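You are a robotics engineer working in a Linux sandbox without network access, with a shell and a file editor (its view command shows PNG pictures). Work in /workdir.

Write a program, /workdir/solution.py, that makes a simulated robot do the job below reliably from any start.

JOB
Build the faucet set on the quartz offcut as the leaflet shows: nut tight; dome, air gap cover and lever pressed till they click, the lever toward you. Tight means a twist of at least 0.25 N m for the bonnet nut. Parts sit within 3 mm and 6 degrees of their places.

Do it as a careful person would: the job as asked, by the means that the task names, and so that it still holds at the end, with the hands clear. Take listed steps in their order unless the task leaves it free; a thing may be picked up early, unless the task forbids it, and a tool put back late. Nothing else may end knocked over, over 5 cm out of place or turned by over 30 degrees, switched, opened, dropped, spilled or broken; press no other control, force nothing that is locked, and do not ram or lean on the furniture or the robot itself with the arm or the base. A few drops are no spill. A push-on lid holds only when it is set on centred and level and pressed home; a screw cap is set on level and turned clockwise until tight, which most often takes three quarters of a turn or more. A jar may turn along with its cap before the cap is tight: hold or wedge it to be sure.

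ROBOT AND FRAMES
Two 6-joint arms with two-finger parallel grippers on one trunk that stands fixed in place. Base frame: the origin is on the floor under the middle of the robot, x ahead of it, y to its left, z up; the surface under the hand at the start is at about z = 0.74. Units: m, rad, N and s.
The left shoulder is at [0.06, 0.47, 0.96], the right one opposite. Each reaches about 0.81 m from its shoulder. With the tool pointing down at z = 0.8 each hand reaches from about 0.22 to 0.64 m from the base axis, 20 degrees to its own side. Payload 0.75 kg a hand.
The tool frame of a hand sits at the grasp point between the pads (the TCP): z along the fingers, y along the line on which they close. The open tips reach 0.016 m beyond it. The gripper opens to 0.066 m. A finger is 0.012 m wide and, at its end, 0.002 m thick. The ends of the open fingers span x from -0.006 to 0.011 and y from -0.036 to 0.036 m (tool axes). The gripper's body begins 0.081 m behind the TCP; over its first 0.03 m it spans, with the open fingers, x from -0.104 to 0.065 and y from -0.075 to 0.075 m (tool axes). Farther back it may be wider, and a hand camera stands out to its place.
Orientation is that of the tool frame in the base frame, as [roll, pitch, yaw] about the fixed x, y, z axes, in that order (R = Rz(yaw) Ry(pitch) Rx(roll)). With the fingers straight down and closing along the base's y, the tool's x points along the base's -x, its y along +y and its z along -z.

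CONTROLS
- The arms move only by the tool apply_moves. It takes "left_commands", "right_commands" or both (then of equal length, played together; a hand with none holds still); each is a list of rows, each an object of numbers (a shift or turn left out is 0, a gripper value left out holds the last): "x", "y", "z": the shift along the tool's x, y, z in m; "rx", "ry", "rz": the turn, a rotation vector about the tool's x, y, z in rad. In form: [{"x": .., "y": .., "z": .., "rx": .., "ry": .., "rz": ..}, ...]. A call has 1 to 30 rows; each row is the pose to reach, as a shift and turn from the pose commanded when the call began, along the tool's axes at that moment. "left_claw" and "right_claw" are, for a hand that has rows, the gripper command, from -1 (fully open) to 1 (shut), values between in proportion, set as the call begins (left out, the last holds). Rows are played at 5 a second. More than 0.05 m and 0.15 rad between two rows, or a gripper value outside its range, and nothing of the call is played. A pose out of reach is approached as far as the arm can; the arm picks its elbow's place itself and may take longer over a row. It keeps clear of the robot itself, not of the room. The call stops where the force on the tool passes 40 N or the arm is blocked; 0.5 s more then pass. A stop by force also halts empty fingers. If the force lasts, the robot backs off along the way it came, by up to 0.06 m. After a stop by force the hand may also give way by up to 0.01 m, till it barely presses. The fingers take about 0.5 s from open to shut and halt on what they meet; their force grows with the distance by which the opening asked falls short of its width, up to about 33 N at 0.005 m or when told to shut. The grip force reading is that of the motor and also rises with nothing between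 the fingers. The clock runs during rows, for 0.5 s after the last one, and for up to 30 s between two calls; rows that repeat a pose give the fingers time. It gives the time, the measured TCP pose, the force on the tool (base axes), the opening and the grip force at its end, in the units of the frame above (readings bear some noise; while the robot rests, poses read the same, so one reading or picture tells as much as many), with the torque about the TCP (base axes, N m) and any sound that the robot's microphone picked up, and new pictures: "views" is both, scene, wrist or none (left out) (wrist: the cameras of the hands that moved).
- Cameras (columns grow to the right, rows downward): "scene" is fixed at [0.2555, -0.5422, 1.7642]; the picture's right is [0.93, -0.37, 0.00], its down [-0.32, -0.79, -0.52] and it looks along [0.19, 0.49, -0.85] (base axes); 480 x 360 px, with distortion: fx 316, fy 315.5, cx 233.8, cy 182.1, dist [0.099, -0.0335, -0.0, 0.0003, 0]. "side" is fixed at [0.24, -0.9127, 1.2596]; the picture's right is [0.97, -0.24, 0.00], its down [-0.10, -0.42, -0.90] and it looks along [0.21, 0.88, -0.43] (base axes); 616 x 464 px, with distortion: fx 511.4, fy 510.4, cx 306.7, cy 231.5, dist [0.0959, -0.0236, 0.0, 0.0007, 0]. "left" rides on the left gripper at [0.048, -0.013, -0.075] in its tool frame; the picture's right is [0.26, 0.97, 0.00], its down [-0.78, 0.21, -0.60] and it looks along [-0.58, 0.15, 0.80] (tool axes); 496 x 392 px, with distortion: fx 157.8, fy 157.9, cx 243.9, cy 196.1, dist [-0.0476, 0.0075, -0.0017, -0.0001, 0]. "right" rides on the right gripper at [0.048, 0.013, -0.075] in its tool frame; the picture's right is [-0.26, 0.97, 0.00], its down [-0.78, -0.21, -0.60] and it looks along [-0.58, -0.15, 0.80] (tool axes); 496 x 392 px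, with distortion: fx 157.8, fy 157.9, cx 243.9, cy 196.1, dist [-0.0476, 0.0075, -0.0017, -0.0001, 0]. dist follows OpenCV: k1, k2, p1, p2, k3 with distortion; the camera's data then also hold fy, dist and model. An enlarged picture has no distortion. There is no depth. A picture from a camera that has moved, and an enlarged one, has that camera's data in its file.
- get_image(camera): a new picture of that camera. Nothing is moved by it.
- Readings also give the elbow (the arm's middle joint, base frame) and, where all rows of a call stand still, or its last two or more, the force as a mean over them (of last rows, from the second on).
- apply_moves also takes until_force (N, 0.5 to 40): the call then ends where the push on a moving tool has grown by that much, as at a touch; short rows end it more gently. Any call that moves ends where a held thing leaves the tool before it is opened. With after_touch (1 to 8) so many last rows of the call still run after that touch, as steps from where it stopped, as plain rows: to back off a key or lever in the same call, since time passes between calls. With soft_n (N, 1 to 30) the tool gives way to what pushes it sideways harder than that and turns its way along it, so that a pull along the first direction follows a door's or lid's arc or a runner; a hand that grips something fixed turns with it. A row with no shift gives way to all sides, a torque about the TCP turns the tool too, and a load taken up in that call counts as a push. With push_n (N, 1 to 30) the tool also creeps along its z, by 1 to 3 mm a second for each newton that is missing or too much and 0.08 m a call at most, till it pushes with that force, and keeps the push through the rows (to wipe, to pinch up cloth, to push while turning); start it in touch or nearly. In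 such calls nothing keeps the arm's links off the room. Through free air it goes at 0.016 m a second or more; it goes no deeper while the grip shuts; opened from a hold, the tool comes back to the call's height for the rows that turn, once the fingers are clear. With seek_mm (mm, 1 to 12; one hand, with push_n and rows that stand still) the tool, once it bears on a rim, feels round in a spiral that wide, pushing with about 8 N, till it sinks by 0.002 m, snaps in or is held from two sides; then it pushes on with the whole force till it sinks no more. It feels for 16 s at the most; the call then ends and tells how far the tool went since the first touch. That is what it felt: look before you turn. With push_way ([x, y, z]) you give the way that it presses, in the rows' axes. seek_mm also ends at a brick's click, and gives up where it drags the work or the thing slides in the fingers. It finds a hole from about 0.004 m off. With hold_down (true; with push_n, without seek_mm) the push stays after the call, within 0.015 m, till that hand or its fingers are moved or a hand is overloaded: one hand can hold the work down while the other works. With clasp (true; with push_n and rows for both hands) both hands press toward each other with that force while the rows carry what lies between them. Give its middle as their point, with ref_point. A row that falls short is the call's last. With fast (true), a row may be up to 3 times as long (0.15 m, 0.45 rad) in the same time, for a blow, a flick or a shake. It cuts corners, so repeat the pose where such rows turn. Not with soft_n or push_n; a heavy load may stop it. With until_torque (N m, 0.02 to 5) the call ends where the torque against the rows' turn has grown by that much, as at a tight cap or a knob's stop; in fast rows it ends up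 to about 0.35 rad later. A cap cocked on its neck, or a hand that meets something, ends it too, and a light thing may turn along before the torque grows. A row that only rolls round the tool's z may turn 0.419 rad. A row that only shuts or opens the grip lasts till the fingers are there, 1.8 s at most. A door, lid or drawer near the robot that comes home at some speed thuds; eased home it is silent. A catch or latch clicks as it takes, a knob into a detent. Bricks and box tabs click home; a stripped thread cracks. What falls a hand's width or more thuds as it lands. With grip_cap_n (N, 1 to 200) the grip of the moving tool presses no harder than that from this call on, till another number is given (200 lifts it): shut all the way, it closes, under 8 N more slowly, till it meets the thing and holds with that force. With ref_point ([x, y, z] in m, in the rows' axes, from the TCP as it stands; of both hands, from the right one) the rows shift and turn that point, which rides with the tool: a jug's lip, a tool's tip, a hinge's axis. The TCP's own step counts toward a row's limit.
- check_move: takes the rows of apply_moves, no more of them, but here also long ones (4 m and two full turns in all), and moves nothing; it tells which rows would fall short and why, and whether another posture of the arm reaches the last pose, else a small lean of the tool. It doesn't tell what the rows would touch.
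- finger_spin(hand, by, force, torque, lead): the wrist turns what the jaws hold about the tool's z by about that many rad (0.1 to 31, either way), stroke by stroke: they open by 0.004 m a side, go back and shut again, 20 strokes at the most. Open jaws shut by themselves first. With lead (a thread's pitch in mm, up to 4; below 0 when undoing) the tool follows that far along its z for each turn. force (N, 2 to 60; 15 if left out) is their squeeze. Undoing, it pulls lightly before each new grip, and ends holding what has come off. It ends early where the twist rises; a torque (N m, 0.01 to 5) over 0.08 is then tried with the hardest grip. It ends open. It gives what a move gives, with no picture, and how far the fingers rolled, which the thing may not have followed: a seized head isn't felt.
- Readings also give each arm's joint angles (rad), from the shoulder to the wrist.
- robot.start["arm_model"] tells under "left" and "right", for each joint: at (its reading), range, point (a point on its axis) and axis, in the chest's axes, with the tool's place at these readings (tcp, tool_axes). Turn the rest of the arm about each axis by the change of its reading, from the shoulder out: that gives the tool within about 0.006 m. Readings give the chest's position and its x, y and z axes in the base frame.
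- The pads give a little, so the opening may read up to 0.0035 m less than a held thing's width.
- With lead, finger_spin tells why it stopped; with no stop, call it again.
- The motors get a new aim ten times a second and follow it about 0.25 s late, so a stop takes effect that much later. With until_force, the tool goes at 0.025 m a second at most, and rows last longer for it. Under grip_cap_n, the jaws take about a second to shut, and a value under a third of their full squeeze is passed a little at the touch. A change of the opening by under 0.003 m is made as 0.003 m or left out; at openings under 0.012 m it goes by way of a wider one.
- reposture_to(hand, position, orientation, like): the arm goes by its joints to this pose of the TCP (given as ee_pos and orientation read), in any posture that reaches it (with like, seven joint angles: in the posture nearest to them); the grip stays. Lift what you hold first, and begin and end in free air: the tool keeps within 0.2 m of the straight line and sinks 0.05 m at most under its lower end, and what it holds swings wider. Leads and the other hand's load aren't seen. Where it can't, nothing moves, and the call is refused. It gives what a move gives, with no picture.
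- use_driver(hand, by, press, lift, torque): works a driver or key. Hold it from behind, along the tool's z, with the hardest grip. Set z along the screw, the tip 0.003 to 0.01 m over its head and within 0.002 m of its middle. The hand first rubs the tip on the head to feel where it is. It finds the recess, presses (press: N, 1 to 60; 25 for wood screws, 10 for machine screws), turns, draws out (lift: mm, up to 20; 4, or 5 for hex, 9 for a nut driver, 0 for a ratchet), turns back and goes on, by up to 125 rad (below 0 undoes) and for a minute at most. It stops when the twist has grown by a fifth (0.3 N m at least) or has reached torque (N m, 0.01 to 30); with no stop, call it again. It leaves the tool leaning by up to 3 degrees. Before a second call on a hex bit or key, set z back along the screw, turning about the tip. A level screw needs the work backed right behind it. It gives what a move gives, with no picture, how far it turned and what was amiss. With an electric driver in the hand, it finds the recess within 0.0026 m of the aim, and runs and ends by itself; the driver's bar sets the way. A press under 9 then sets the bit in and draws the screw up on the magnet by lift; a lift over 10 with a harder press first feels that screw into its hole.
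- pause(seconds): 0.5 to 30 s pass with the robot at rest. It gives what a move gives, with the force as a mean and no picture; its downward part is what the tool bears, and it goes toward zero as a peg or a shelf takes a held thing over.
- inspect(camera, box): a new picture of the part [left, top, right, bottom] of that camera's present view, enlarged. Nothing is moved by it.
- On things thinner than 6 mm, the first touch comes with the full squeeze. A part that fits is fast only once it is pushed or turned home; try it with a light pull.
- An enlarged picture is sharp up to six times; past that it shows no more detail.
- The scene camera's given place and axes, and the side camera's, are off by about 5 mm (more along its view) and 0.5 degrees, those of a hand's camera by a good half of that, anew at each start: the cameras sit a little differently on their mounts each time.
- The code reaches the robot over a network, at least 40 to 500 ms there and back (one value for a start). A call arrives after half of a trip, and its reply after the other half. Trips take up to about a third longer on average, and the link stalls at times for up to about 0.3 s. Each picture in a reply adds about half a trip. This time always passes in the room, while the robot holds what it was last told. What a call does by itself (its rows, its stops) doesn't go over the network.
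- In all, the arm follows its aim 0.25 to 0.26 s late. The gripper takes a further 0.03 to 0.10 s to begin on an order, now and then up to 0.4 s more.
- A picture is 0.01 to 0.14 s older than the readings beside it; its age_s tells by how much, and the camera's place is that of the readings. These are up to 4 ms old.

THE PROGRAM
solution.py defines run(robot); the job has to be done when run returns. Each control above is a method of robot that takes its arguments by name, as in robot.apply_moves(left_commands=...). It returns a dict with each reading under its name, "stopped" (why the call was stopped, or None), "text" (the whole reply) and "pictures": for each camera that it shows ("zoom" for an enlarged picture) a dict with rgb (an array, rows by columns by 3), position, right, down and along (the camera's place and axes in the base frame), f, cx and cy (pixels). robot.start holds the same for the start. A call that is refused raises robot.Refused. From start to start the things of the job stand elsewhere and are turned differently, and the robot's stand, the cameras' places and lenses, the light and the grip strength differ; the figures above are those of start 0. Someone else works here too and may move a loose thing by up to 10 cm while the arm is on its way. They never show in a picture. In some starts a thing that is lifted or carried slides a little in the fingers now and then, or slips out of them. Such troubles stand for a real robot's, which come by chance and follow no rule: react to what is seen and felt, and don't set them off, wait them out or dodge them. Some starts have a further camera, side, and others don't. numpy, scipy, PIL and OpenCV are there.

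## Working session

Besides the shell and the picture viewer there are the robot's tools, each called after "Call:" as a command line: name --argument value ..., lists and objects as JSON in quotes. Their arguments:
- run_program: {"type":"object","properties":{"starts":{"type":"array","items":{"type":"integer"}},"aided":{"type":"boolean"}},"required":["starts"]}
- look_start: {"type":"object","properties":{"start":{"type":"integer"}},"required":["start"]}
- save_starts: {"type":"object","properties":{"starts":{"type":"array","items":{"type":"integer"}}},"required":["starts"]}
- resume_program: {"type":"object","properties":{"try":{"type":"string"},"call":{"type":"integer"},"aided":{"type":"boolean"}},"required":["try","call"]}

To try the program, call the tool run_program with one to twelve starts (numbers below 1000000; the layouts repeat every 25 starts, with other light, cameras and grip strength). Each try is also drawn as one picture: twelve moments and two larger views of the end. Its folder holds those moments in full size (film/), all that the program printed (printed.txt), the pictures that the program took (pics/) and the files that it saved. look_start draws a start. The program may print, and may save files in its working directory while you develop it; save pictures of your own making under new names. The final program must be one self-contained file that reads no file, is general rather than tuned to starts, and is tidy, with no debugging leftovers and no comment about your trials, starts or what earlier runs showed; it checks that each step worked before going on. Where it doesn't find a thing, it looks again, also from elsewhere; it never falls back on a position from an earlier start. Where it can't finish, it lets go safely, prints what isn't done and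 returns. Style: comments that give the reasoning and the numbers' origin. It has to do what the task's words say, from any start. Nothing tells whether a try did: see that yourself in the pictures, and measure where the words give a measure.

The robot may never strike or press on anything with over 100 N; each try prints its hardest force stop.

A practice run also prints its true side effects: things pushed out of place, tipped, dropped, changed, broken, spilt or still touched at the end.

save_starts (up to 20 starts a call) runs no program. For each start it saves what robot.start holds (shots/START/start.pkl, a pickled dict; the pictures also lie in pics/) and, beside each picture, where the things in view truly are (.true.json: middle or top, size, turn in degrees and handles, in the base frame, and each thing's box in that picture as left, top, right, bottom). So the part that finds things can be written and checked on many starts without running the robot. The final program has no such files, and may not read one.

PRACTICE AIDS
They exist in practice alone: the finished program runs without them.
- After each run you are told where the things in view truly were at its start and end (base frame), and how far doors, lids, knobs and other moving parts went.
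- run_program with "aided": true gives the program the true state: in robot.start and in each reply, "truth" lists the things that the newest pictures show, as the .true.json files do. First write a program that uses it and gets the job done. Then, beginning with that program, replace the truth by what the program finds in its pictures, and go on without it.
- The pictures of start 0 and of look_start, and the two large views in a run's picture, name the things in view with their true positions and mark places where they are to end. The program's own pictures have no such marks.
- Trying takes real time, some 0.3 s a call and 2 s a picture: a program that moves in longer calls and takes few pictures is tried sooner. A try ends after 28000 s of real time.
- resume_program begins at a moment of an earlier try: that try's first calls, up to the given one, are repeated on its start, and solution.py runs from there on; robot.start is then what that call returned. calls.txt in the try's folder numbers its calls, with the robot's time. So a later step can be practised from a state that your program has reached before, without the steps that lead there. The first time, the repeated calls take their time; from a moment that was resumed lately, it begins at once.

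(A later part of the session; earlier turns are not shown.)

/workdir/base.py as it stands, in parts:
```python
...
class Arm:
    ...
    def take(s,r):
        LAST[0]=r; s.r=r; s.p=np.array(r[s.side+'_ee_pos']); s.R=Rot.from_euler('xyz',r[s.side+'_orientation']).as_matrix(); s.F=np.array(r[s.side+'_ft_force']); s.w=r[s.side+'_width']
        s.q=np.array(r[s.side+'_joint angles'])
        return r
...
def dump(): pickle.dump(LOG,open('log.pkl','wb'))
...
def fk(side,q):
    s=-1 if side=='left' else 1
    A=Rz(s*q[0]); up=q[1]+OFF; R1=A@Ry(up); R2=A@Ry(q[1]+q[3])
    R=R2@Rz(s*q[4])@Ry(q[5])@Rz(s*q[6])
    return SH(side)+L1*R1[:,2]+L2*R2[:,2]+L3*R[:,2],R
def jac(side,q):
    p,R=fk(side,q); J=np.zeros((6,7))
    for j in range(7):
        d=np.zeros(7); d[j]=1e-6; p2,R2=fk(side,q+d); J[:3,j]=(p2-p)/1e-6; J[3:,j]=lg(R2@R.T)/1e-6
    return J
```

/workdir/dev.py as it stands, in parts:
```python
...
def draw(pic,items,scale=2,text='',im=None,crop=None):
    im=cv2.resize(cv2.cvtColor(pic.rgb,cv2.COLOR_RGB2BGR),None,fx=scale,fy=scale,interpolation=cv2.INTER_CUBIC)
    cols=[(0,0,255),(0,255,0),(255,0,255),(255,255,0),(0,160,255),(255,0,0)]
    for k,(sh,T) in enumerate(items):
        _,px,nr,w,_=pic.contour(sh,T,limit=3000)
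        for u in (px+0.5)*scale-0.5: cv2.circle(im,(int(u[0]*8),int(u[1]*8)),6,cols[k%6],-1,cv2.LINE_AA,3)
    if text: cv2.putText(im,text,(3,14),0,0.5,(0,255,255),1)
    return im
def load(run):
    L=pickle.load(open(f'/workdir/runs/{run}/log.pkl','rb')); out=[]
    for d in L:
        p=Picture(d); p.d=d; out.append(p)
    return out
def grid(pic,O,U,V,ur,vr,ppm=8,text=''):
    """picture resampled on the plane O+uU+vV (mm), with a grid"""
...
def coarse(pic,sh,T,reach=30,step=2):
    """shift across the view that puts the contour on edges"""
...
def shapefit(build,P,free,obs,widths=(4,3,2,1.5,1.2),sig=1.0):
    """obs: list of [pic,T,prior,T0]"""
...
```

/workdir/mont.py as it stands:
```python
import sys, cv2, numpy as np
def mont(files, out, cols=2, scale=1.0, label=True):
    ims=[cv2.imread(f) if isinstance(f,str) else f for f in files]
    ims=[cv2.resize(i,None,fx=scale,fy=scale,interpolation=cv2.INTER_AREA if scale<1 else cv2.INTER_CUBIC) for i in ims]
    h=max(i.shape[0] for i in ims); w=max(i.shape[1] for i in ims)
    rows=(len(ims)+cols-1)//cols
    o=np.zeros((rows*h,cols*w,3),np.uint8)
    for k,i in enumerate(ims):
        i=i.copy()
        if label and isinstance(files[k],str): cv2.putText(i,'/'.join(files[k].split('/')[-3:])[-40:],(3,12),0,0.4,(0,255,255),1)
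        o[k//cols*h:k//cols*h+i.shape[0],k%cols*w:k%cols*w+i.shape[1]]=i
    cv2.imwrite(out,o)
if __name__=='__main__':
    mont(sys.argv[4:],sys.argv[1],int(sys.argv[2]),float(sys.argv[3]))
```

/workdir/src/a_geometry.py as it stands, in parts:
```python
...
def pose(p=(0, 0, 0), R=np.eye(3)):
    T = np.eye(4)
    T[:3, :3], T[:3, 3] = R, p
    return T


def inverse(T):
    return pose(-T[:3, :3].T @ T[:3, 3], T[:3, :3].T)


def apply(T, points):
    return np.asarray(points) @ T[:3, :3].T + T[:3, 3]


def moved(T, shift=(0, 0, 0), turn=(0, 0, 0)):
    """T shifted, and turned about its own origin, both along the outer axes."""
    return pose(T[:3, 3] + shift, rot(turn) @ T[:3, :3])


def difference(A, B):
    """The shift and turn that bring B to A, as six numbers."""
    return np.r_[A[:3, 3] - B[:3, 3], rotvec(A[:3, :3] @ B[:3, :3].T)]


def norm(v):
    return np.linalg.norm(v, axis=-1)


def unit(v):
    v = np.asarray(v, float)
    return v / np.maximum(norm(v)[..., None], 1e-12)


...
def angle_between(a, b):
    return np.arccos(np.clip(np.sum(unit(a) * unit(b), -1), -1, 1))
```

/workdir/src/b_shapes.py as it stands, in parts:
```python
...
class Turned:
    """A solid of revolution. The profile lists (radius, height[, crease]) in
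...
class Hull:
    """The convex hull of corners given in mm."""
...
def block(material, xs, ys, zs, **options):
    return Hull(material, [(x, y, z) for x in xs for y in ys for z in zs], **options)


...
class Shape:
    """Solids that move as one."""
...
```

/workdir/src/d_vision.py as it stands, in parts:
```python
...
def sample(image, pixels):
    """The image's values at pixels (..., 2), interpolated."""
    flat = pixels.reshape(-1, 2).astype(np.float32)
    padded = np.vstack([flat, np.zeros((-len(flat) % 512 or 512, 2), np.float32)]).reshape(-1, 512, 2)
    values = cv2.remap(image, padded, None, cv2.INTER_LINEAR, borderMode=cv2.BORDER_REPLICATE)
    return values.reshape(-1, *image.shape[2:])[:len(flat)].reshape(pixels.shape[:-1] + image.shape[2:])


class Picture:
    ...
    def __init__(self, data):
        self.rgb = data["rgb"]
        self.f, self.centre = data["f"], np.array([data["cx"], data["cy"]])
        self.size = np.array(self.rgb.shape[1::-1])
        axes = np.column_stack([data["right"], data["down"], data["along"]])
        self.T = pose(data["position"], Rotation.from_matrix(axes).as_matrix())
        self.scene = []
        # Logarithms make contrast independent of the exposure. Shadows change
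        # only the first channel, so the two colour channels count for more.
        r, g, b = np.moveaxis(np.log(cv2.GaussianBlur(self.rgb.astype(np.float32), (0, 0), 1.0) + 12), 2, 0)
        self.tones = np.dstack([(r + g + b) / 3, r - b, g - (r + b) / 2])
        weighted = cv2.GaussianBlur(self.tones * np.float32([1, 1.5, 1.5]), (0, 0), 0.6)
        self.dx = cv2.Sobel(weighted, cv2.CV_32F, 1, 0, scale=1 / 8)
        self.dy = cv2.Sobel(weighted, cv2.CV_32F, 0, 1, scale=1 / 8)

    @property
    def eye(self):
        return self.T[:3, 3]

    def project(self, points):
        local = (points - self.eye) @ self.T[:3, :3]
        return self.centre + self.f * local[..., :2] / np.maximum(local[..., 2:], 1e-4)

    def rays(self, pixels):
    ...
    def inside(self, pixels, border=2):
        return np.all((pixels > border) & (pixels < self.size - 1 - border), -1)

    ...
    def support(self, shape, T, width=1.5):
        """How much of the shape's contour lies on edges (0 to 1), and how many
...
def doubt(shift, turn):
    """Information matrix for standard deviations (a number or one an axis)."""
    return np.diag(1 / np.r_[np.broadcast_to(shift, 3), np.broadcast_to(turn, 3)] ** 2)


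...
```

View /workdir/v/a.png

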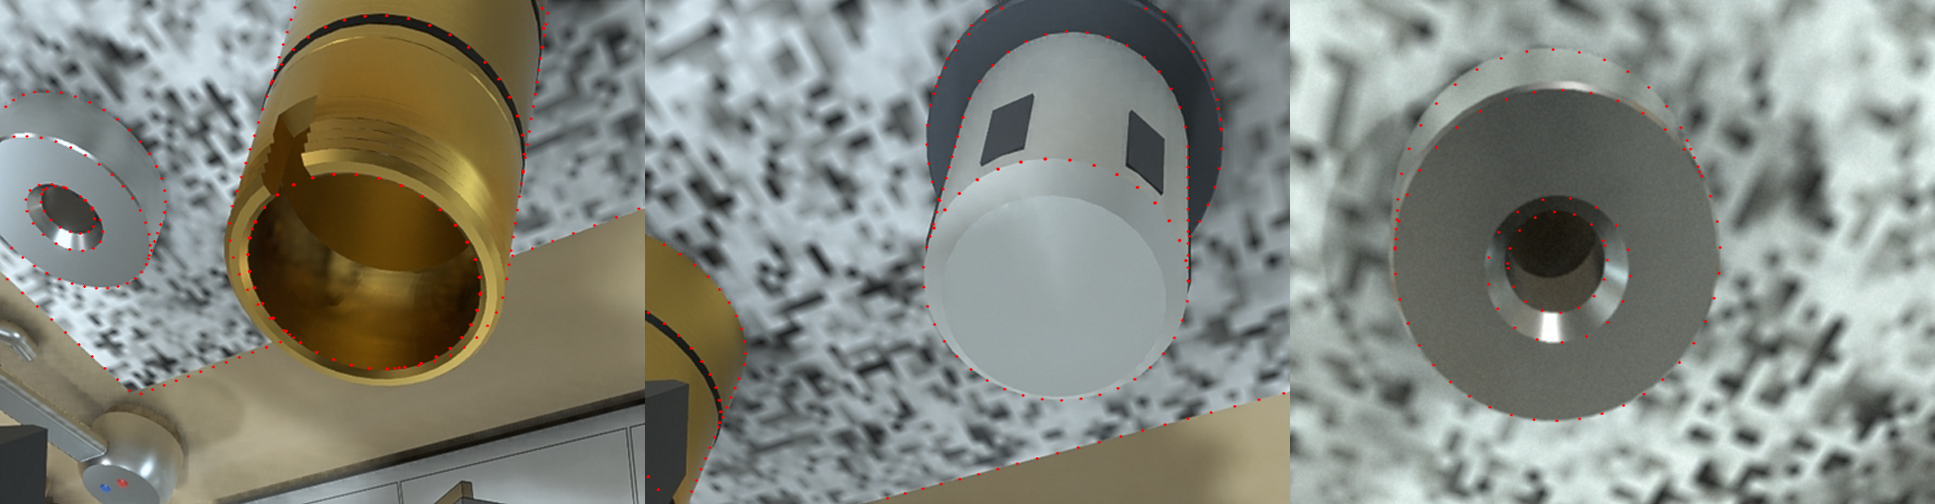

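```bash
cd /workdir; cat >> dev.py <<'EOF'
def hough(obs,at,rr,zr,ppm=8,text='',occl=None):
    r=np.arange(rr[0],rr[1],1/ppm*2)+1e-3; z=np.arange(zr[1],zr[0],-1/ppm*2); acc=np.zeros((len(z),len(r)))
    t=np.arange(48)*2*np.pi/48; c=np.c_[np.cos(t),np.sin(t),0*t]; tg=np.c_[-np.sin(t),np.cos(t),0*t]
    for o in obs:
        pic,T=o[:2]
        P=(np.array(at)+r[None,:,None,None]*c+z[:,None,None,None]*Z)*MM
        u=pic.project(apply(T,P)); d=unit(pic.project(apply(T,P+1e-4*tg))-u)
        a=sample(pic.dx,u); b=sample(pic.dy,u); nx,ny=d[...,1,None],-d[...,0,None]
        ac=norm(a*nx+b*ny); al=norm(b*nx-a*ny); s=np.maximum(ac-2*al,0)/(ac+0.04)*pic.inside(u)
        acc+=s.mean(-1)*min(1,pic.f/norm(apply(T,np.array(at)*MM)-pic.eye)/3000)
    from scipy.ndimage import maximum_filter
    pk=np.argwhere((acc==maximum_filter(acc,5))&(acc>0.45*acc.max())); pk=sorted(pk,key=lambda i:-acc[tuple(i)])[:14]
    print(text,' '.join(f'({r[j]:.1f},{z[i]:.1f}:{acc[i,j]/acc.max():.2f})' for i,j in pk))
    im=cv2.resize((acc/acc.max()*255).astype(np.uint8),None,fx=2,fy=2); im=cv2.applyColorMap(im,cv2.COLORMAP_INFERNO)
    for a in range(int(np.ceil(rr[0]/5))*5,int(rr[1]),5): cv2.putText(im,'|'+str(a),(int((a-rr[0])*ppm)-1,im.shape[0]-3),0,0.35,(0,255,0),1)
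    for a in range(int(np.ceil(zr[0]/5))*5,int(zr[1]),5): cv2.putText(im,'_'+str(a),(1,int((zr[1]-a)*ppm)-1),0,0.35,(0,255,0),1)
    return im
def side_grid(pic,T,at,ur,vr,ppm=8,text='',axis=Z):
    """plane through the axis, facing the camera; v is true height for points in that plane"""
    O=apply(T,np.array(at)*MM); V=T[:3,:3]@axis; U=unit(np.cross(V,pic.eye-O))
    return grid(pic,O,U,V,ur,vr,ppm,text+f' el={90-angle_between(V,pic.eye-O)/DEG:.0f}')
def readT(p):
    r=p.d['read']; cam=p.d['cam']; return pose(r[cam+'_ee_pos'],Rotation.from_euler('xyz',r[cam+'_orientation']).as_matrix())
EOF
cat > t2.py <<'EOF'
from dev import *
import base
body=Turned('brass',[(0,0),(20.8,0,1),(20.8,18.8,1),(20.8,21.2,1),(20.8,48.8,1),(20.8,51.2,1),(20.8,74.5,0),(19.3,76,.7),(18,76,1),(18,45),(0,45)],step=3*MM)
gap=Turned('white',[(0,0),(24,0,1),(24,3,.5),(18.7,3,1),(18.7,39,.5),(15.7,42,.3),(0,42)],at=(0,95,0),step=3*MM)
fl=Turned('chrome',[(0,0),(19.5,0,1),(19.5,14,1),(8.5,14,1),(6,11.4,1),(6,1),(0,1)],at=(0,-95,0),step=3*MM)
S=Shape(block('q',(-60,60),(-140,140),(-30,0),step=4*MM),body,gap,fl)
T0=pose([0.525,-0.015,0.807]); obs=[]
np.random.seed(0)
def best(p,T,pr,k=8,reach=30,s=(0.003,0.02)):
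    c=[fit([p],S,coarse(p,S,moved(T,np.random.randn(3)*s[0],np.random.randn(3)*s[1]),reach),pr,(8,5,3,2,1.2),T)[0] for _ in range(k)]
    return max(c,key=lambda T:p.support(S,T)[0])
for r in('006_start3','006_start4','006_start10'):
    for p in load(r):
        if p.d['tag'] in('quartz offcut',): obs.append([p,best(p,T0,doubt(0.007,0.01),2,s=(0,0))])
L=load('005_start0')
for p in L:
    if p.d['tag']=='station':
        g=moved(T0,[-.004,.014,-.006],[.07,.04,-.04]) if p.d['cam']=='left' else moved(T0,[0,.005,0],[-.02,-.02,.015])
        obs.append([p,best(p,g,doubt(0.01,0.06))])
for i,j in((6,1),(7,0),(23,9)): obs.append([L[i],best(L[i],obs[3+j][1],doubt(0.005,0.015),12,50,(0.002,0.005))])
print([round(o[0].support(S,o[1])[0],2) for o in obs])
pickle.dump([o[1] for o in obs],open('st_poses.pkl','wb'))
ims=[hough(obs,(0,0,0),(12,28),(-3,80),text='body'),hough(obs,(0,95,0),(10,28),(-3,48),text='gap'),hough(obs,(0,-95,0),(2,24),(-3,20),text='flange')]
p=[p for p in load('006_start3') if p.d['tag']=='body'][0]; T=best(p,obs[0][1],doubt(0.002,0.002),2,10,(0,0))
ims.append(side_grid(p,T,(0,0,0),(-30,30),(-3,80),text='body'))
o=obs[3+2]; ims.append(grid(o[0],apply(o[1],[-0.0205,0,0]),o[1][:3,1],o[1][:3,2],(-15,15),(40,80)))
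h=max(i.shape[0] for i in ims); cv2.imwrite('v/a.png',np.hstack([np.vstack([i,np.zeros((h-i.shape[0],i.shape[1],3),np.uint8)]) for i in ims]))
for cam in('left','right'):
    A=[];b=[]
    for o in obs[3:15]:
        p=o[0]
        if p.d['cam']!=cam: continue
        Tr=readT(p); d=difference(T0@inverse(o[1])@Tr,Tr); J=base.jac(cam,np.array(p.d['read'][cam+'_joint angles']))[:,[0,1,3,4,5,6]]
        M=np.zeros((6,6)); M[:3,:3]=M[3:,3:]=Tr[:3,:3]; W=np.r_[[1e3]*3,[300]*3]
        A.append(np.c_[J,M]*W[:,None]); b.append(d*W)
    A=np.vstack(A);b=np.concatenate(b); pr=1/np.r_[[.01]*3,[.04]*3,[.003]*3,[.005]*3]
    x=np.linalg.solve(A.T@A/0.25+np.diag(pr**2),A.T@b/0.25); print(cam,(x[:6]/DEG).round(2),(x[6:9]*1e3).round(1),(x[9:]/DEG).round(2)); r=(b-A@x).reshape(-1,6); print(np.c_[r[:,:3],r[:,3:]/300/DEG].round(2))
EOF
time python3 t2.py | tail -20
```

```text
[0.53, 0.49, 0.48, 0.47, 0.47, 0.48, 0.5, 0.47, 0.5, 0.44, 0.4, 0.46, 0.46, 0.4, 0.42, 0.45, 0.6, 0.45]
body (17.8,75.5:1.00) (19.0,76.8:0.88) (21.0,49.2:0.62) (20.5,0.2:0.61) (20.5,20.5:0.49) (21.3,46.8:0.49) (21.3,18.5:0.46)
gap (18.5,39.2:1.00) (18.8,3.2:0.88) (24.0,0.8:0.80) (15.5,42.0:0.80)
flange (8.8,14.2:1.00) (6.0,11.5:0.92) (19.3,14.0:0.84)
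left [ 1.09 -1.56  1.56 -0.95 -3.66  4.54] [3.7 3.6 4.5] [-0.01  0.29 -0.07]
[[ 0.72 -0.48 -0.06  0.06  0.12  0.02]
 [ 0.3  -0.41  0.27 -0.01 -0.03 -0.01]
 [ 0.12  0.59 -0.78 -0.03  0.08  0.  ]
 [-0.98  1.37 -0.3   0.06 -0.19  0.11]
 [-1.05 -1.53  1.98 -0.21 -0.15 -0.2 ]
 [-0.56  1.79 -1.25 -0.03  0.1   0.07]]
right [-1.03 -0.42  0.5   2.63 -0.07 -1.1 ] [-0.9 -2.1 -0.2] [ 0.04  0.12 -0.02]
[[ 0.28  0.32 -0.   -0.12  0.01 -0.03]
 [ 0.01  0.34  0.17 -0.07  0.04 -0.05]
 [-0.25 -0.33 -0.27  0.08 -0.08  0.04]
 [-0.03  0.02 -0.04  0.    0.06 -0.  ]
 [-0.1  -0.15 -0.27  0.14 -0.05  0.04]
 [ 0.03 -0.46  0.29  0.05  0.02  0.02]]
real	0m20.961s
user	0m18.490s
sys	0m1.693s
```

View /workdir/v/a.png

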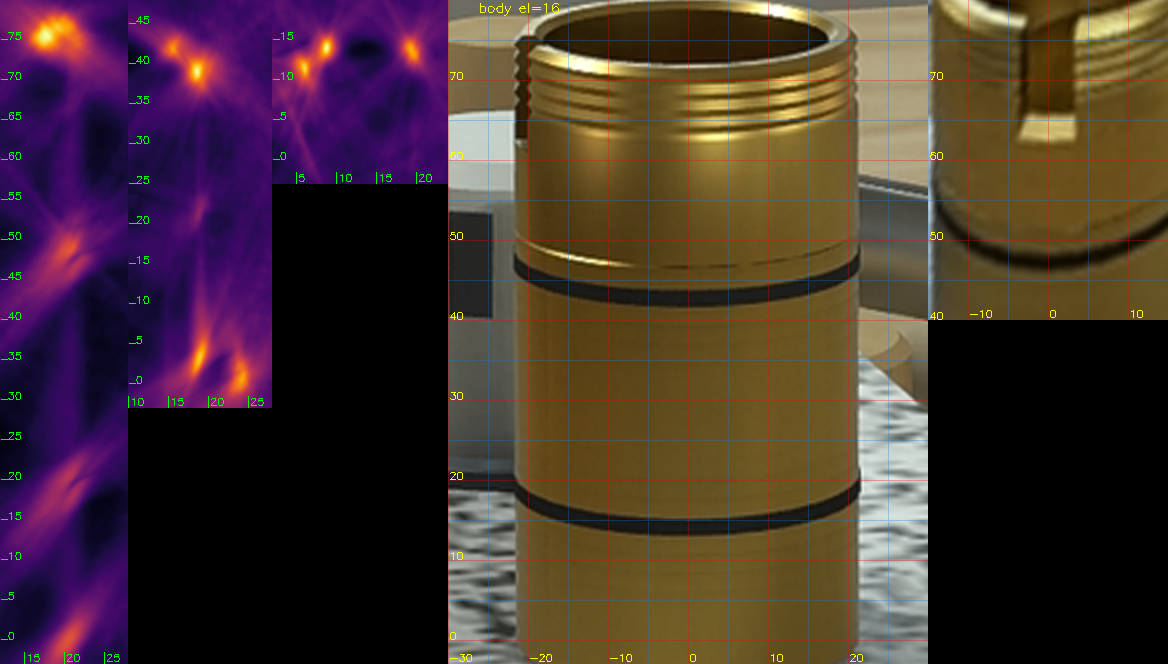

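```bash
cd /workdir; python3 - <<'EOF'
s=open('src/d_vision.py').read()
a=s.index("        # Logarithms make"); b=s.index("    @property")
s=s[:a]+'''        # Ratios make contrast independent of the exposure. Shadows change only
        # the first of the three tones, so the two colour tones count for more.
        smooth = cv2.GaussianBlur(self.rgb.astype(np.float32), (0, 0), 1.1) + 12
        mix = np.float32([[1 / 3, 1 / 3, 1 / 3], [1, 0, -1], [-0.5, 1, -0.5]])
        self.tones = np.log(smooth) @ mix.T
        level = cv2.GaussianBlur(smooth, (0, 0), 5)
        self.dx, self.dy = (cv2.Sobel(smooth, cv2.CV_32F, i, 1 - i, scale=1 / 8) / level @ mix.T * np.float32([1, 1.5, 1.5])
                            for i in (1, 0))

'''+s[b:]
open('src/d_vision.py','w').write(s)
EOF
cat >> dev.py <<'EOF'
def pack(ims,out,W=1900):
    rows=[[]]
    for i in ims:
        if sum(j.shape[1]+4 for j in rows[-1])+i.shape[1]>W: rows.append([])
        rows[-1].append(i)
    H=sum(max(i.shape[0] for i in r)+4 for r in rows); o=np.zeros((H,max(sum(j.shape[1]+4 for j in r) for r in rows),3),np.uint8); y=0
    for r in rows:
        x=0
        for i in r: o[y:y+i.shape[0],x:x+i.shape[1]]=i; x+=i.shape[1]+4
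        y+=max(i.shape[0] for i in r)+4
    cv2.imwrite(out,o)
EOF
cat > t3.py <<'EOF'
from dev import *
P=pickle.load(open('st_poses.pkl','rb')); T0=pose([0.525,-0.015,0.807])
D={}
for r,T in zip((3,4,10),P):
    for p in load(f'006_start{r}'):
        p.T=T0@inverse(T)@p.T; D.setdefault((r,p.d['tag']),p)
def sg(r,n,ur,vr,ppm=7):
    p=D[r,n]; t=p.d['thing']; T=pose([*t['centre'][:2],t['foot_top_z'][0]]); return side_grid(p,T,(0,0,0),ur,vr,ppm,f'{r} {n}')
ims=[sg(3,'faucet cartridge',(-25,25),(-8,80)),sg(3,'dome cover',(-32,32),(-10,25)),sg(4,'bonnet nut',(-32,32),(-15,40)),sg(4,'air gap cover',(-28,28),(-10,65)),sg(3,'base ring',(-34,34),(-18,22))]
p=D[4,'swivel spout']; ims.append(grid(p,np.array([.595,.2,.752]),Y,Z,(-35,200),(-10,100),4,'spout'))
p=D[4,'faucet lever']; ims.append(grid(p,np.array([.644,-.23,.757]),-X,Z,(-25,105),(-12,45),7,'lever'))
pack(ims,'v/a.png')
EOF
python3 t3.py
```

```text
(no output)
```

View /workdir/v/a.png

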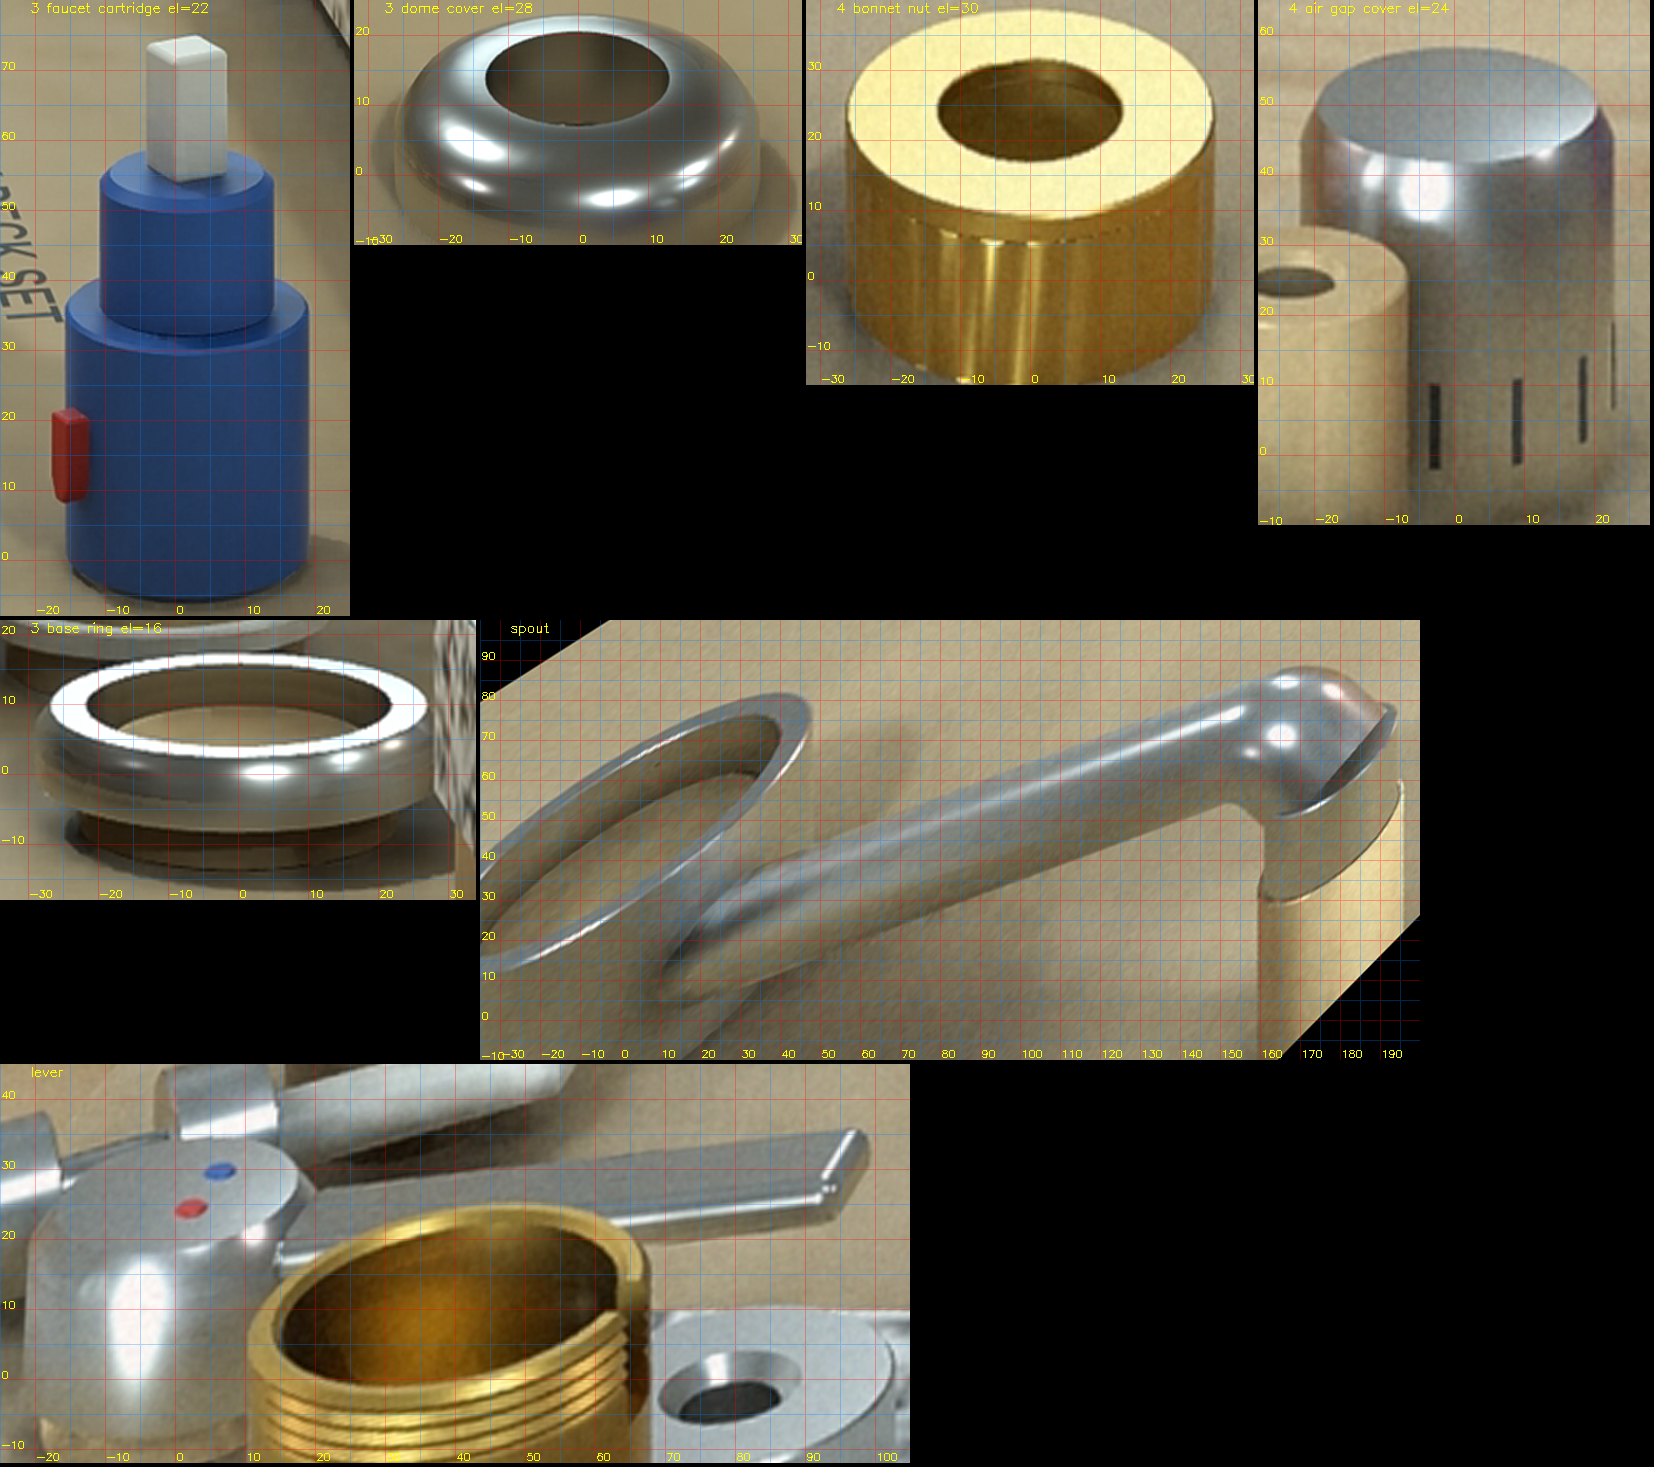

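```bash
cd /workdir; cat > t4.py <<'EOF'
from dev import *
import base
CAL={'left':([1.09,-1.56,1.56,-0.95,-3.66,4.54],[3.7,3.6,4.5]),'right':([-1.03,-0.42,0.5,2.63,-0.07,-1.1],[-0.9,-2.1,-0.2])}
def fixcam(p):
    cam=p.d['cam']; q=np.array(p.d['read'][cam+'_joint angles']); dq=np.zeros(7); dq[[0,1,3,4,5,6]]=np.array(CAL[cam][0])*DEG
    Tr=readT(p); p.T=pose(*base.fk(cam,q+dq))@inverse(pose(*base.fk(cam,q)))@Tr@pose(np.array(CAL[cam][1])*MM)@inverse(Tr)@p.T
W=load('005_start0')
for p in W: fixcam(p)
P=pickle.load(open('st_poses.pkl','rb')); T0=pose([0.525,-0.015,0.807]); D={}
for r,T in zip((3,4,10),P):
    for p in load(f'006_start{r}'):
        p.T=T0@inverse(T)@p.T; D.setdefault((r,p.d['tag']),p)
for p in load('006_start2'): D.setdefault((2,p.d['tag']),p)
if __name__=='__main__':
    a=-133*DEG; c=np.array([.575,-.282,.765]); f=np.array([np.sin(a),-np.cos(a),0]); g=np.array([np.cos(a),np.sin(a),0])
    ims=[grid(W[33],c,g,f,(-55,55),(-55,55),6,'pump top'),grid(D[10,'soap pump'],np.array([.507,-.32,.765]),rot([0,0,-5*DEG])@g,rot([0,0,-5*DEG])@f,(-55,55),(-55,55),6,'pump 10')]
    ims.append(grid(W[36],np.array([.644,-.23,.785]),Y,X,(-25,25),(-100,25),5,'lever top'))
    p=D[2,'swivel spout']; ims.append(grid(p,np.array([.595,.2,.752]),Y,Z,(-35,200),(-10,100),4,'spout'))
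    p=D[3,'faucet lever']; a=40*DEG; f=np.array([np.sin(a),-np.cos(a),0]); ims.append(grid(p,np.array([.638,-.238,.752])-0.039*f,f,Z,(-25,105),(-12,45),6,'lever'))
    pack(ims,'v/a.png')
EOF
python3 t4.py
```

```text
(no output)
```

View /workdir/v/a.png

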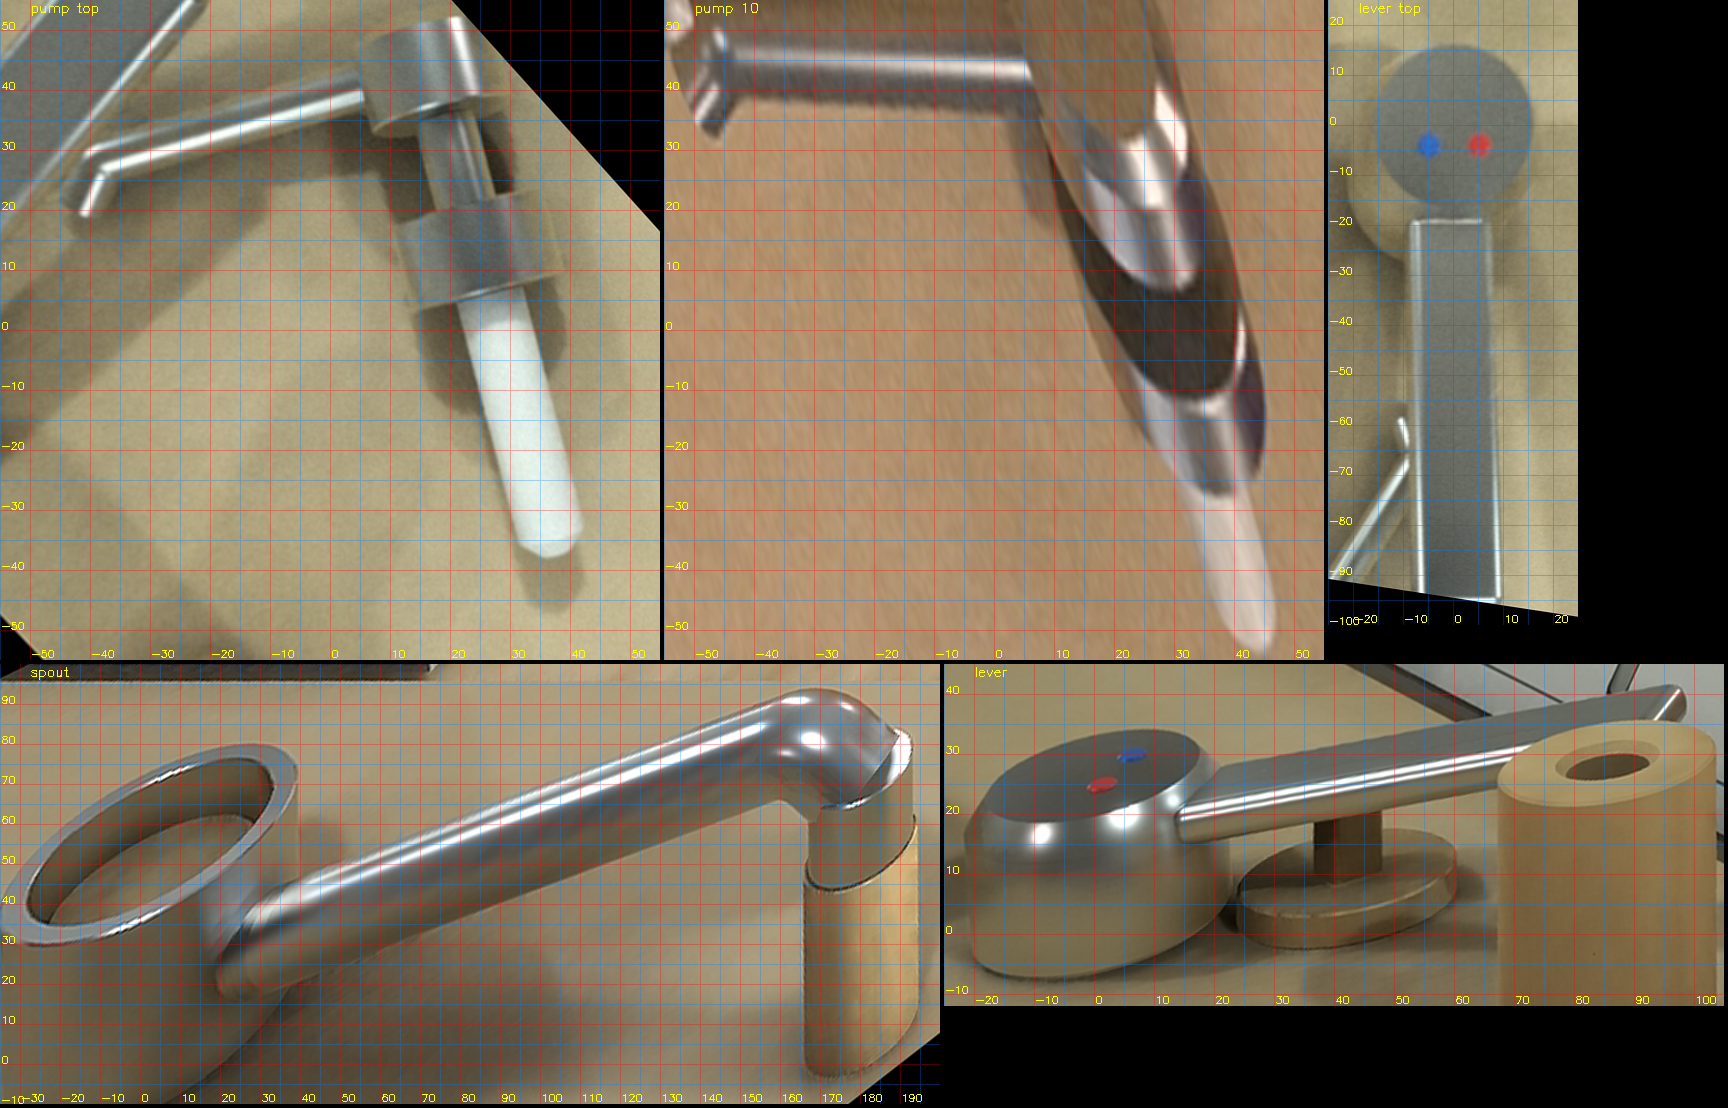

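```bash
cd /workdir; cat > t5.py <<'EOF'
from t4 import *
from types import SimpleNamespace as NS
np.random.seed(1)
def cart(P):
    p=NS(**P); s=1.5*MM
    return Shape(Turned('blue',[(0,0),(p.R-1.5,0,.5),(p.R,1.5),(p.R,p.h,.7),(p.R-2,p.h+1.3,.3),(p.r,p.h+1.3,.7),(p.r,p.h2,.7),(p.r-2,p.h2+1.5,.3),(0,p.h2+1.5)],step=s),block('white',(-p.s,p.s),(-p.s,p.s),(p.h2+1.5,p.H),step=s),block('red',(-p.k,-p.R+.3),(-p.kw,p.kw),(p.k0,p.k1),step=s))
def nut(P):
    p=NS(**P); return Shape(Turned('brass',[(22,0,1),(p.R,0,1),(p.R,p.H,1),(p.r,p.H,1),(p.r,14,.5),(22,14)],step=1.5*MM))
def dome(P):
    p=NS(**P); return Shape(Turned('chrome',[(22,0,1),(p.R,0,1),(p.R,p.h),(p.r2,p.h2),(p.r3,p.H-1.2),(p.r,p.H,1),(p.r,4,.3)],step=1.5*MM))
def cover(P):
    p=NS(**P); return Shape(Turned('chrome',[(0,44),(19.5,44),(19.5,0,1),(p.R,0,1),(p.R,p.h),(p.r,p.H,1),(0,p.H)]))
def basering(P):
    p=NS(**P); return Shape(Turned('chrome',[(p.r,0,.7),(p.R,0,.7),(p.R,p.h),(p.t,p.H,1),(p.r,p.H,1)],step=1.5*MM))
def bearing_(P):
    p=NS(**P); return Shape(Turned('white',[(p.r,0,1),(p.R,0,1),(p.R,p.H-.8,.3),(p.R-.8,p.H),(p.r+1,p.H,.3),(p.r,p.H-1,1)],step=1.5*MM))
def lever(P):
    p=NS(**P); return Shape(Turned('chrome',[(0,0),(p.R,0,1),(p.R,p.h),(p.r,p.H,1),(0,p.H)]),Hull('chrome',[(x,y,z+d) for x,z in((-p.x0,p.z0),(-p.x1,p.z1)) for y in(-p.w,p.w) for d in(0,-p.t)]))
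def pump(P):
    p=NS(**P); s=1.5*MM
    return Shape(Turned('white',[(0,0),(p.t-2.5,0),(p.t,2.5),(p.t,p.a),(0,p.a)],step=s),Turned('chrome',[(0,p.a),(p.R,p.a,1),(p.R,p.b,1),(p.s,p.b,.7),(p.s,p.c,.7),(p.R,p.c,1),(p.R,p.H-1.5),(p.R-1.5,p.H,1),(0,p.H)],step=s),rod('chrome',p.n,(-12,0,p.z0),(-p.x1,0,p.z1)),rod('chrome',p.n2,(-p.x1+1,0,p.z1+1),(-p.x2,0,p.z2)))
def spout(P):
    p=NS(**P)
    return Shape(Turned('chrome',[(p.r,0,.5),(p.R,0,1),(p.R,p.H,1),(p.r,p.H,1)]),rod('chrome',p.t,(-25,0,p.z0),(-p.x1,0,p.z1)),rod('chrome',p.t,(-p.x1+3,0,p.z1+2),(-p.x2,0,p.z3)),Turned('chrome',[(0,p.z2),(p.o,p.z2,1),(p.o,p.z3,.5),(0,p.z3)],at=(-p.x2,0,0)))
def up(t,off=0,z=None):
    R=rot([0,0,(t['yaw']+90)*DEG]); return pose(np.r_[t['centre'][:2],t['foot_top_z'][0] if z is None else z]+R@[off,0,0],R)
TR={t['name']:t for t in reversed(json.load(open('shots/0/pics/000_scene.true.json'))['things'])}
def S_(r,n,off=0,z=None): return (D[r,n],up(D[r,n].d['thing'],off,z))
def lying(c,a,flip):
    g=np.array([np.cos(a),np.sin(a),0]); f=np.array([np.sin(a),-np.cos(a),0]); u=-0.232*g+0.973*f; x=0.973*g+0.232*f
    return pose(c+.036*g-.038*f,np.column_stack([x,np.cross(u,x),u]))
sp0=rot([0,0,(129+90)*DEG])@rot([0,-20*DEG,0]); sp0=pose(np.array([.651,.36,.773])-sp0@[-.083,0,.043],sp0)
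sp10=rot([0,0,(-3+90)*DEG])@rot([0,-16*DEG,0]); sp10=pose(np.array([.652,.267,.778])-sp10@[-.083,0,.043],sp10)
J=dict(
cart=(cart,dict(R=17.4,h=36,r=12.5,h2=53.5,s=4.5,H=73,k=20.5,kw=2.5,k0=13,k1=25),[(W[i],up(TR['faucet cartridge'],.0015)) for i in(24,26)]+[S_(r,'faucet cartridge',.0015) for r in(2,3,10)]),
nut=(nut,dict(R=26.3,H=24,r=13.3),[(W[i],up(TR['bonnet nut'])) for i in(27,29)]+[S_(r,'bonnet nut') for r in(2,4)]),
dome=(dome,dict(R=26,h=5,r2=24,h2=9.5,r3=19,H=14,r=13.2),[(W[i],up(TR['dome cover'])) for i in(30,32)]+[S_(r,'dome cover') for r in(2,3,4)]),
cover=(cover,dict(R=22.5,h=48,r=20.3,H=52),[(W[i],up(TR['air gap cover'])) for i in(39,41)]+[S_(r,'air gap cover') for r in(2,4)]),
base=(basering,dict(R=29,h=5,t=26.7,H=10,r=21.8),[(W[i],up(TR['base ring'])) for i in(8,10)]+[S_(r,'base ring') for r in(2,3,4,10)]),
bear=(bearing_,dict(R=27,H=4,r=21.8),[(W[i],up(TR['bearing ring'])) for i in(11,13)]+[S_(r,'bearing ring') for r in(2,3,4,10)]),
lever=(lever,dict(R=19.5,h=21,r=16,H=28,x0=17,z0=23.5,x1=97,z1=35,w=8,t=6),[(W[i],up(TR['faucet lever'],.039,.757)) for i in(36,38)]+[S_(2,'faucet lever',.039),S_(3,'faucet lever',.039,.752),S_(4,'faucet lever',.039,.757)]),
pump=(pump,dict(t=5.6,a=45,R=13,b=59,s=4.7,c=75,H=90,n=3.8,z0=83,x1=61,z1=81,n2=3.3,x2=65.5,z2=74),[(W[i],lying(np.array([.575,-.282,.765]),-133*DEG,0)) for i in(33,35)]+[(D[10,'soap pump'],lying(np.array([.507,-.32,.765]),-138*DEG,0)),(D[2,'soap pump'],lying(np.array([.596,-.379,.765]),29*DEG,0))]),
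spout=(spout,dict(R=27,r=22,H=48,t=10,z0=23,x1=168,z1=76,x2=181,z2=45,z3=64,o=12),[(W[i],sp0) for i in(14,15,16)]+[S_(2,'swivel spout',.083),S_(4,'swivel spout',.083),(D[10,'swivel spout'],sp10)]))
ims=[]
for n in sys.argv[1:]:
    b,P,views=J[n]; S=b(P); obs=[]
    for p,T in views:
        pr=doubt(0.002,0.012 if n not in('pump','spout','lever') else 0.04) if p.d['cam']!='side' else doubt(0.005,0.01 if n not in('pump','lever') else 0.04)
        c=[fit([p],S,coarse(p,S,moved(T,np.random.randn(3)*0.001,np.random.randn(3)*0.015),36 if k else 2),pr,(6,4,2,1.5),T)[0] for k in range(6)]
        obs.append([p,max(c,key=lambda T:p.support(S,T)[0]),pr,T])
    print(n); P=shapefit(b,P,list(P),obs,(4,3,2.5,2,1.5,1.2),0.3); S=b(P)
    print([(round(o[0].support(S,o[1])[0],2),*(difference(o[1],o[3])[:3]*1000).round(0).astype(int).tolist()) for o in obs])
    for o in obs[:2]+obs[-2:]:
        u=o[0].project(apply(o[1],S.hull)); a=np.clip(u.min(0)-10,0,None).astype(int); e=(u.max(0)+10).astype(int); s=min(2,330/(min(e[1],o[0].size[1])-a[1]),470/(min(e[0],o[0].size[0])-a[0]))
        ims.append(draw(o[0],[(S,o[1])],s)[int(a[1]*s):int(e[1]*s),int(a[0]*s):int(e[0]*s)])
pack(ims,'v/a.png')
EOF
time python3 t5.py cart nut dome cover base bear lever pump spout
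```

```text
cart
R=17.34(0.04) h=35.27(0.08) r=12.45(0.03) h2=53.68(0.11) s=4.37(0.01) H=72.81(0.14) k=20.56(0.07) kw=2.48(0.03) k0=12.17(0.12) k1=23.81(0.10)
[(0.54, 0, 1, 1), (0.53, 0, 1, 0), (0.57, 3, 0, 4), (0.55, 1, 2, 0), (0.53, 1, -3, -1)]
nut
R=26.22(0.06) H=23.86(0.06) r=12.95(0.03)
[(0.65, -1, 1, 2), (0.67, -1, 1, 0), (0.67, 2, 4, 7), (0.72, 1, -3, -1)]
dome
R=26.22(0.07) h=8.15(0.10) r2=24.10(0.10) h2=11.50(0.09) r3=20.98(0.09) H=14.44(0.04) r=13.23(0.03)
[(0.49, -1, 1, -1), (0.54, 0, 2, -1), (0.54, 5, -5, 1), (0.58, 2, 7, -4), (0.52, 0, -2, -1)]
cover
R=22.56(0.06) h=45.71(0.17) r=20.07(0.06) H=51.11(0.14)
[(0.47, 0, 0, 0), (0.43, 0, 1, -1), (0.14, 3, 9, -8), (0.41, 1, -4, -3)]
base
R=29.43(0.07) h=1.34(0.14) t=26.81(0.06) H=9.26(0.04) r=21.92(0.05)
[(0.72, -1, 0, 4), (0.69, 0, 2, -1), (0.67, 5, -2, 3), (0.72, 0, -1, 1), (0.65, 1, -3, -2), (0.6, 1, -2, 0)]
bear
R=26.94(0.07) H=3.83(0.02) r=21.94(0.05)
[(0.7, -1, -2, 2), (0.68, 0, 0, -3), (0.71, 6, -3, 1), (0.53, 1, 4, -1), (0.68, 2, -4, -4), (0.63, 2, -3, -3)]
lever
R=19.57(0.06) h=18.86(0.17) r=16.02(0.05) H=24.55(0.08) x0=16.81(0.13) z0=21.21(0.08) x1=95.80(0.21) z1=33.05(0.24) w=8.12(0.04) t=3.05(0.05)
[(0.59, 2, 1, 2), (0.49, 1, 0, 2), (0.08, 3, -5, 16), (0.46, 4, 6, 0), (0.34, 3, -6, 1)]
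pump
t=5.62(0.02) a=44.51(0.09) R=12.68(0.03) b=58.99(0.11) s=5.10(0.04) c=74.85(0.12) H=88.78(0.15) n=2.65(0.03) z0=84.29(0.14) x1=59.57(0.22) z1=83.23(0.15) n2=2.52(0.07) x2=66.25(0.20) z2=74.15(0.22)
[(0.43, -2, 0, -1), (0.37, 0, 2, -1), (0.36, -5, 4, 4), (0.33, 6, -2, 8)]
spout
R=26.85(0.04) r=22.01(0.04) H=47.61(0.09) t=10.00(0.02) z0=20.41(0.09) x1=166.60(0.22) z1=73.16(0.15) x2=180.10(0.21) z2=44.68(0.16) z3=64.02(0.17) o=10.85(0.06)
[(0.53, 3, -10, 2), (0.56, 3, -6, -1), (0.58, 4, -12, 2), (0.6, 7, -3, 2), (0.5, 1, -1, -1), (0.46, 3, -2, -3)]
real	0m32.719s
user	0m30.307s
sys	0m3.073s
```

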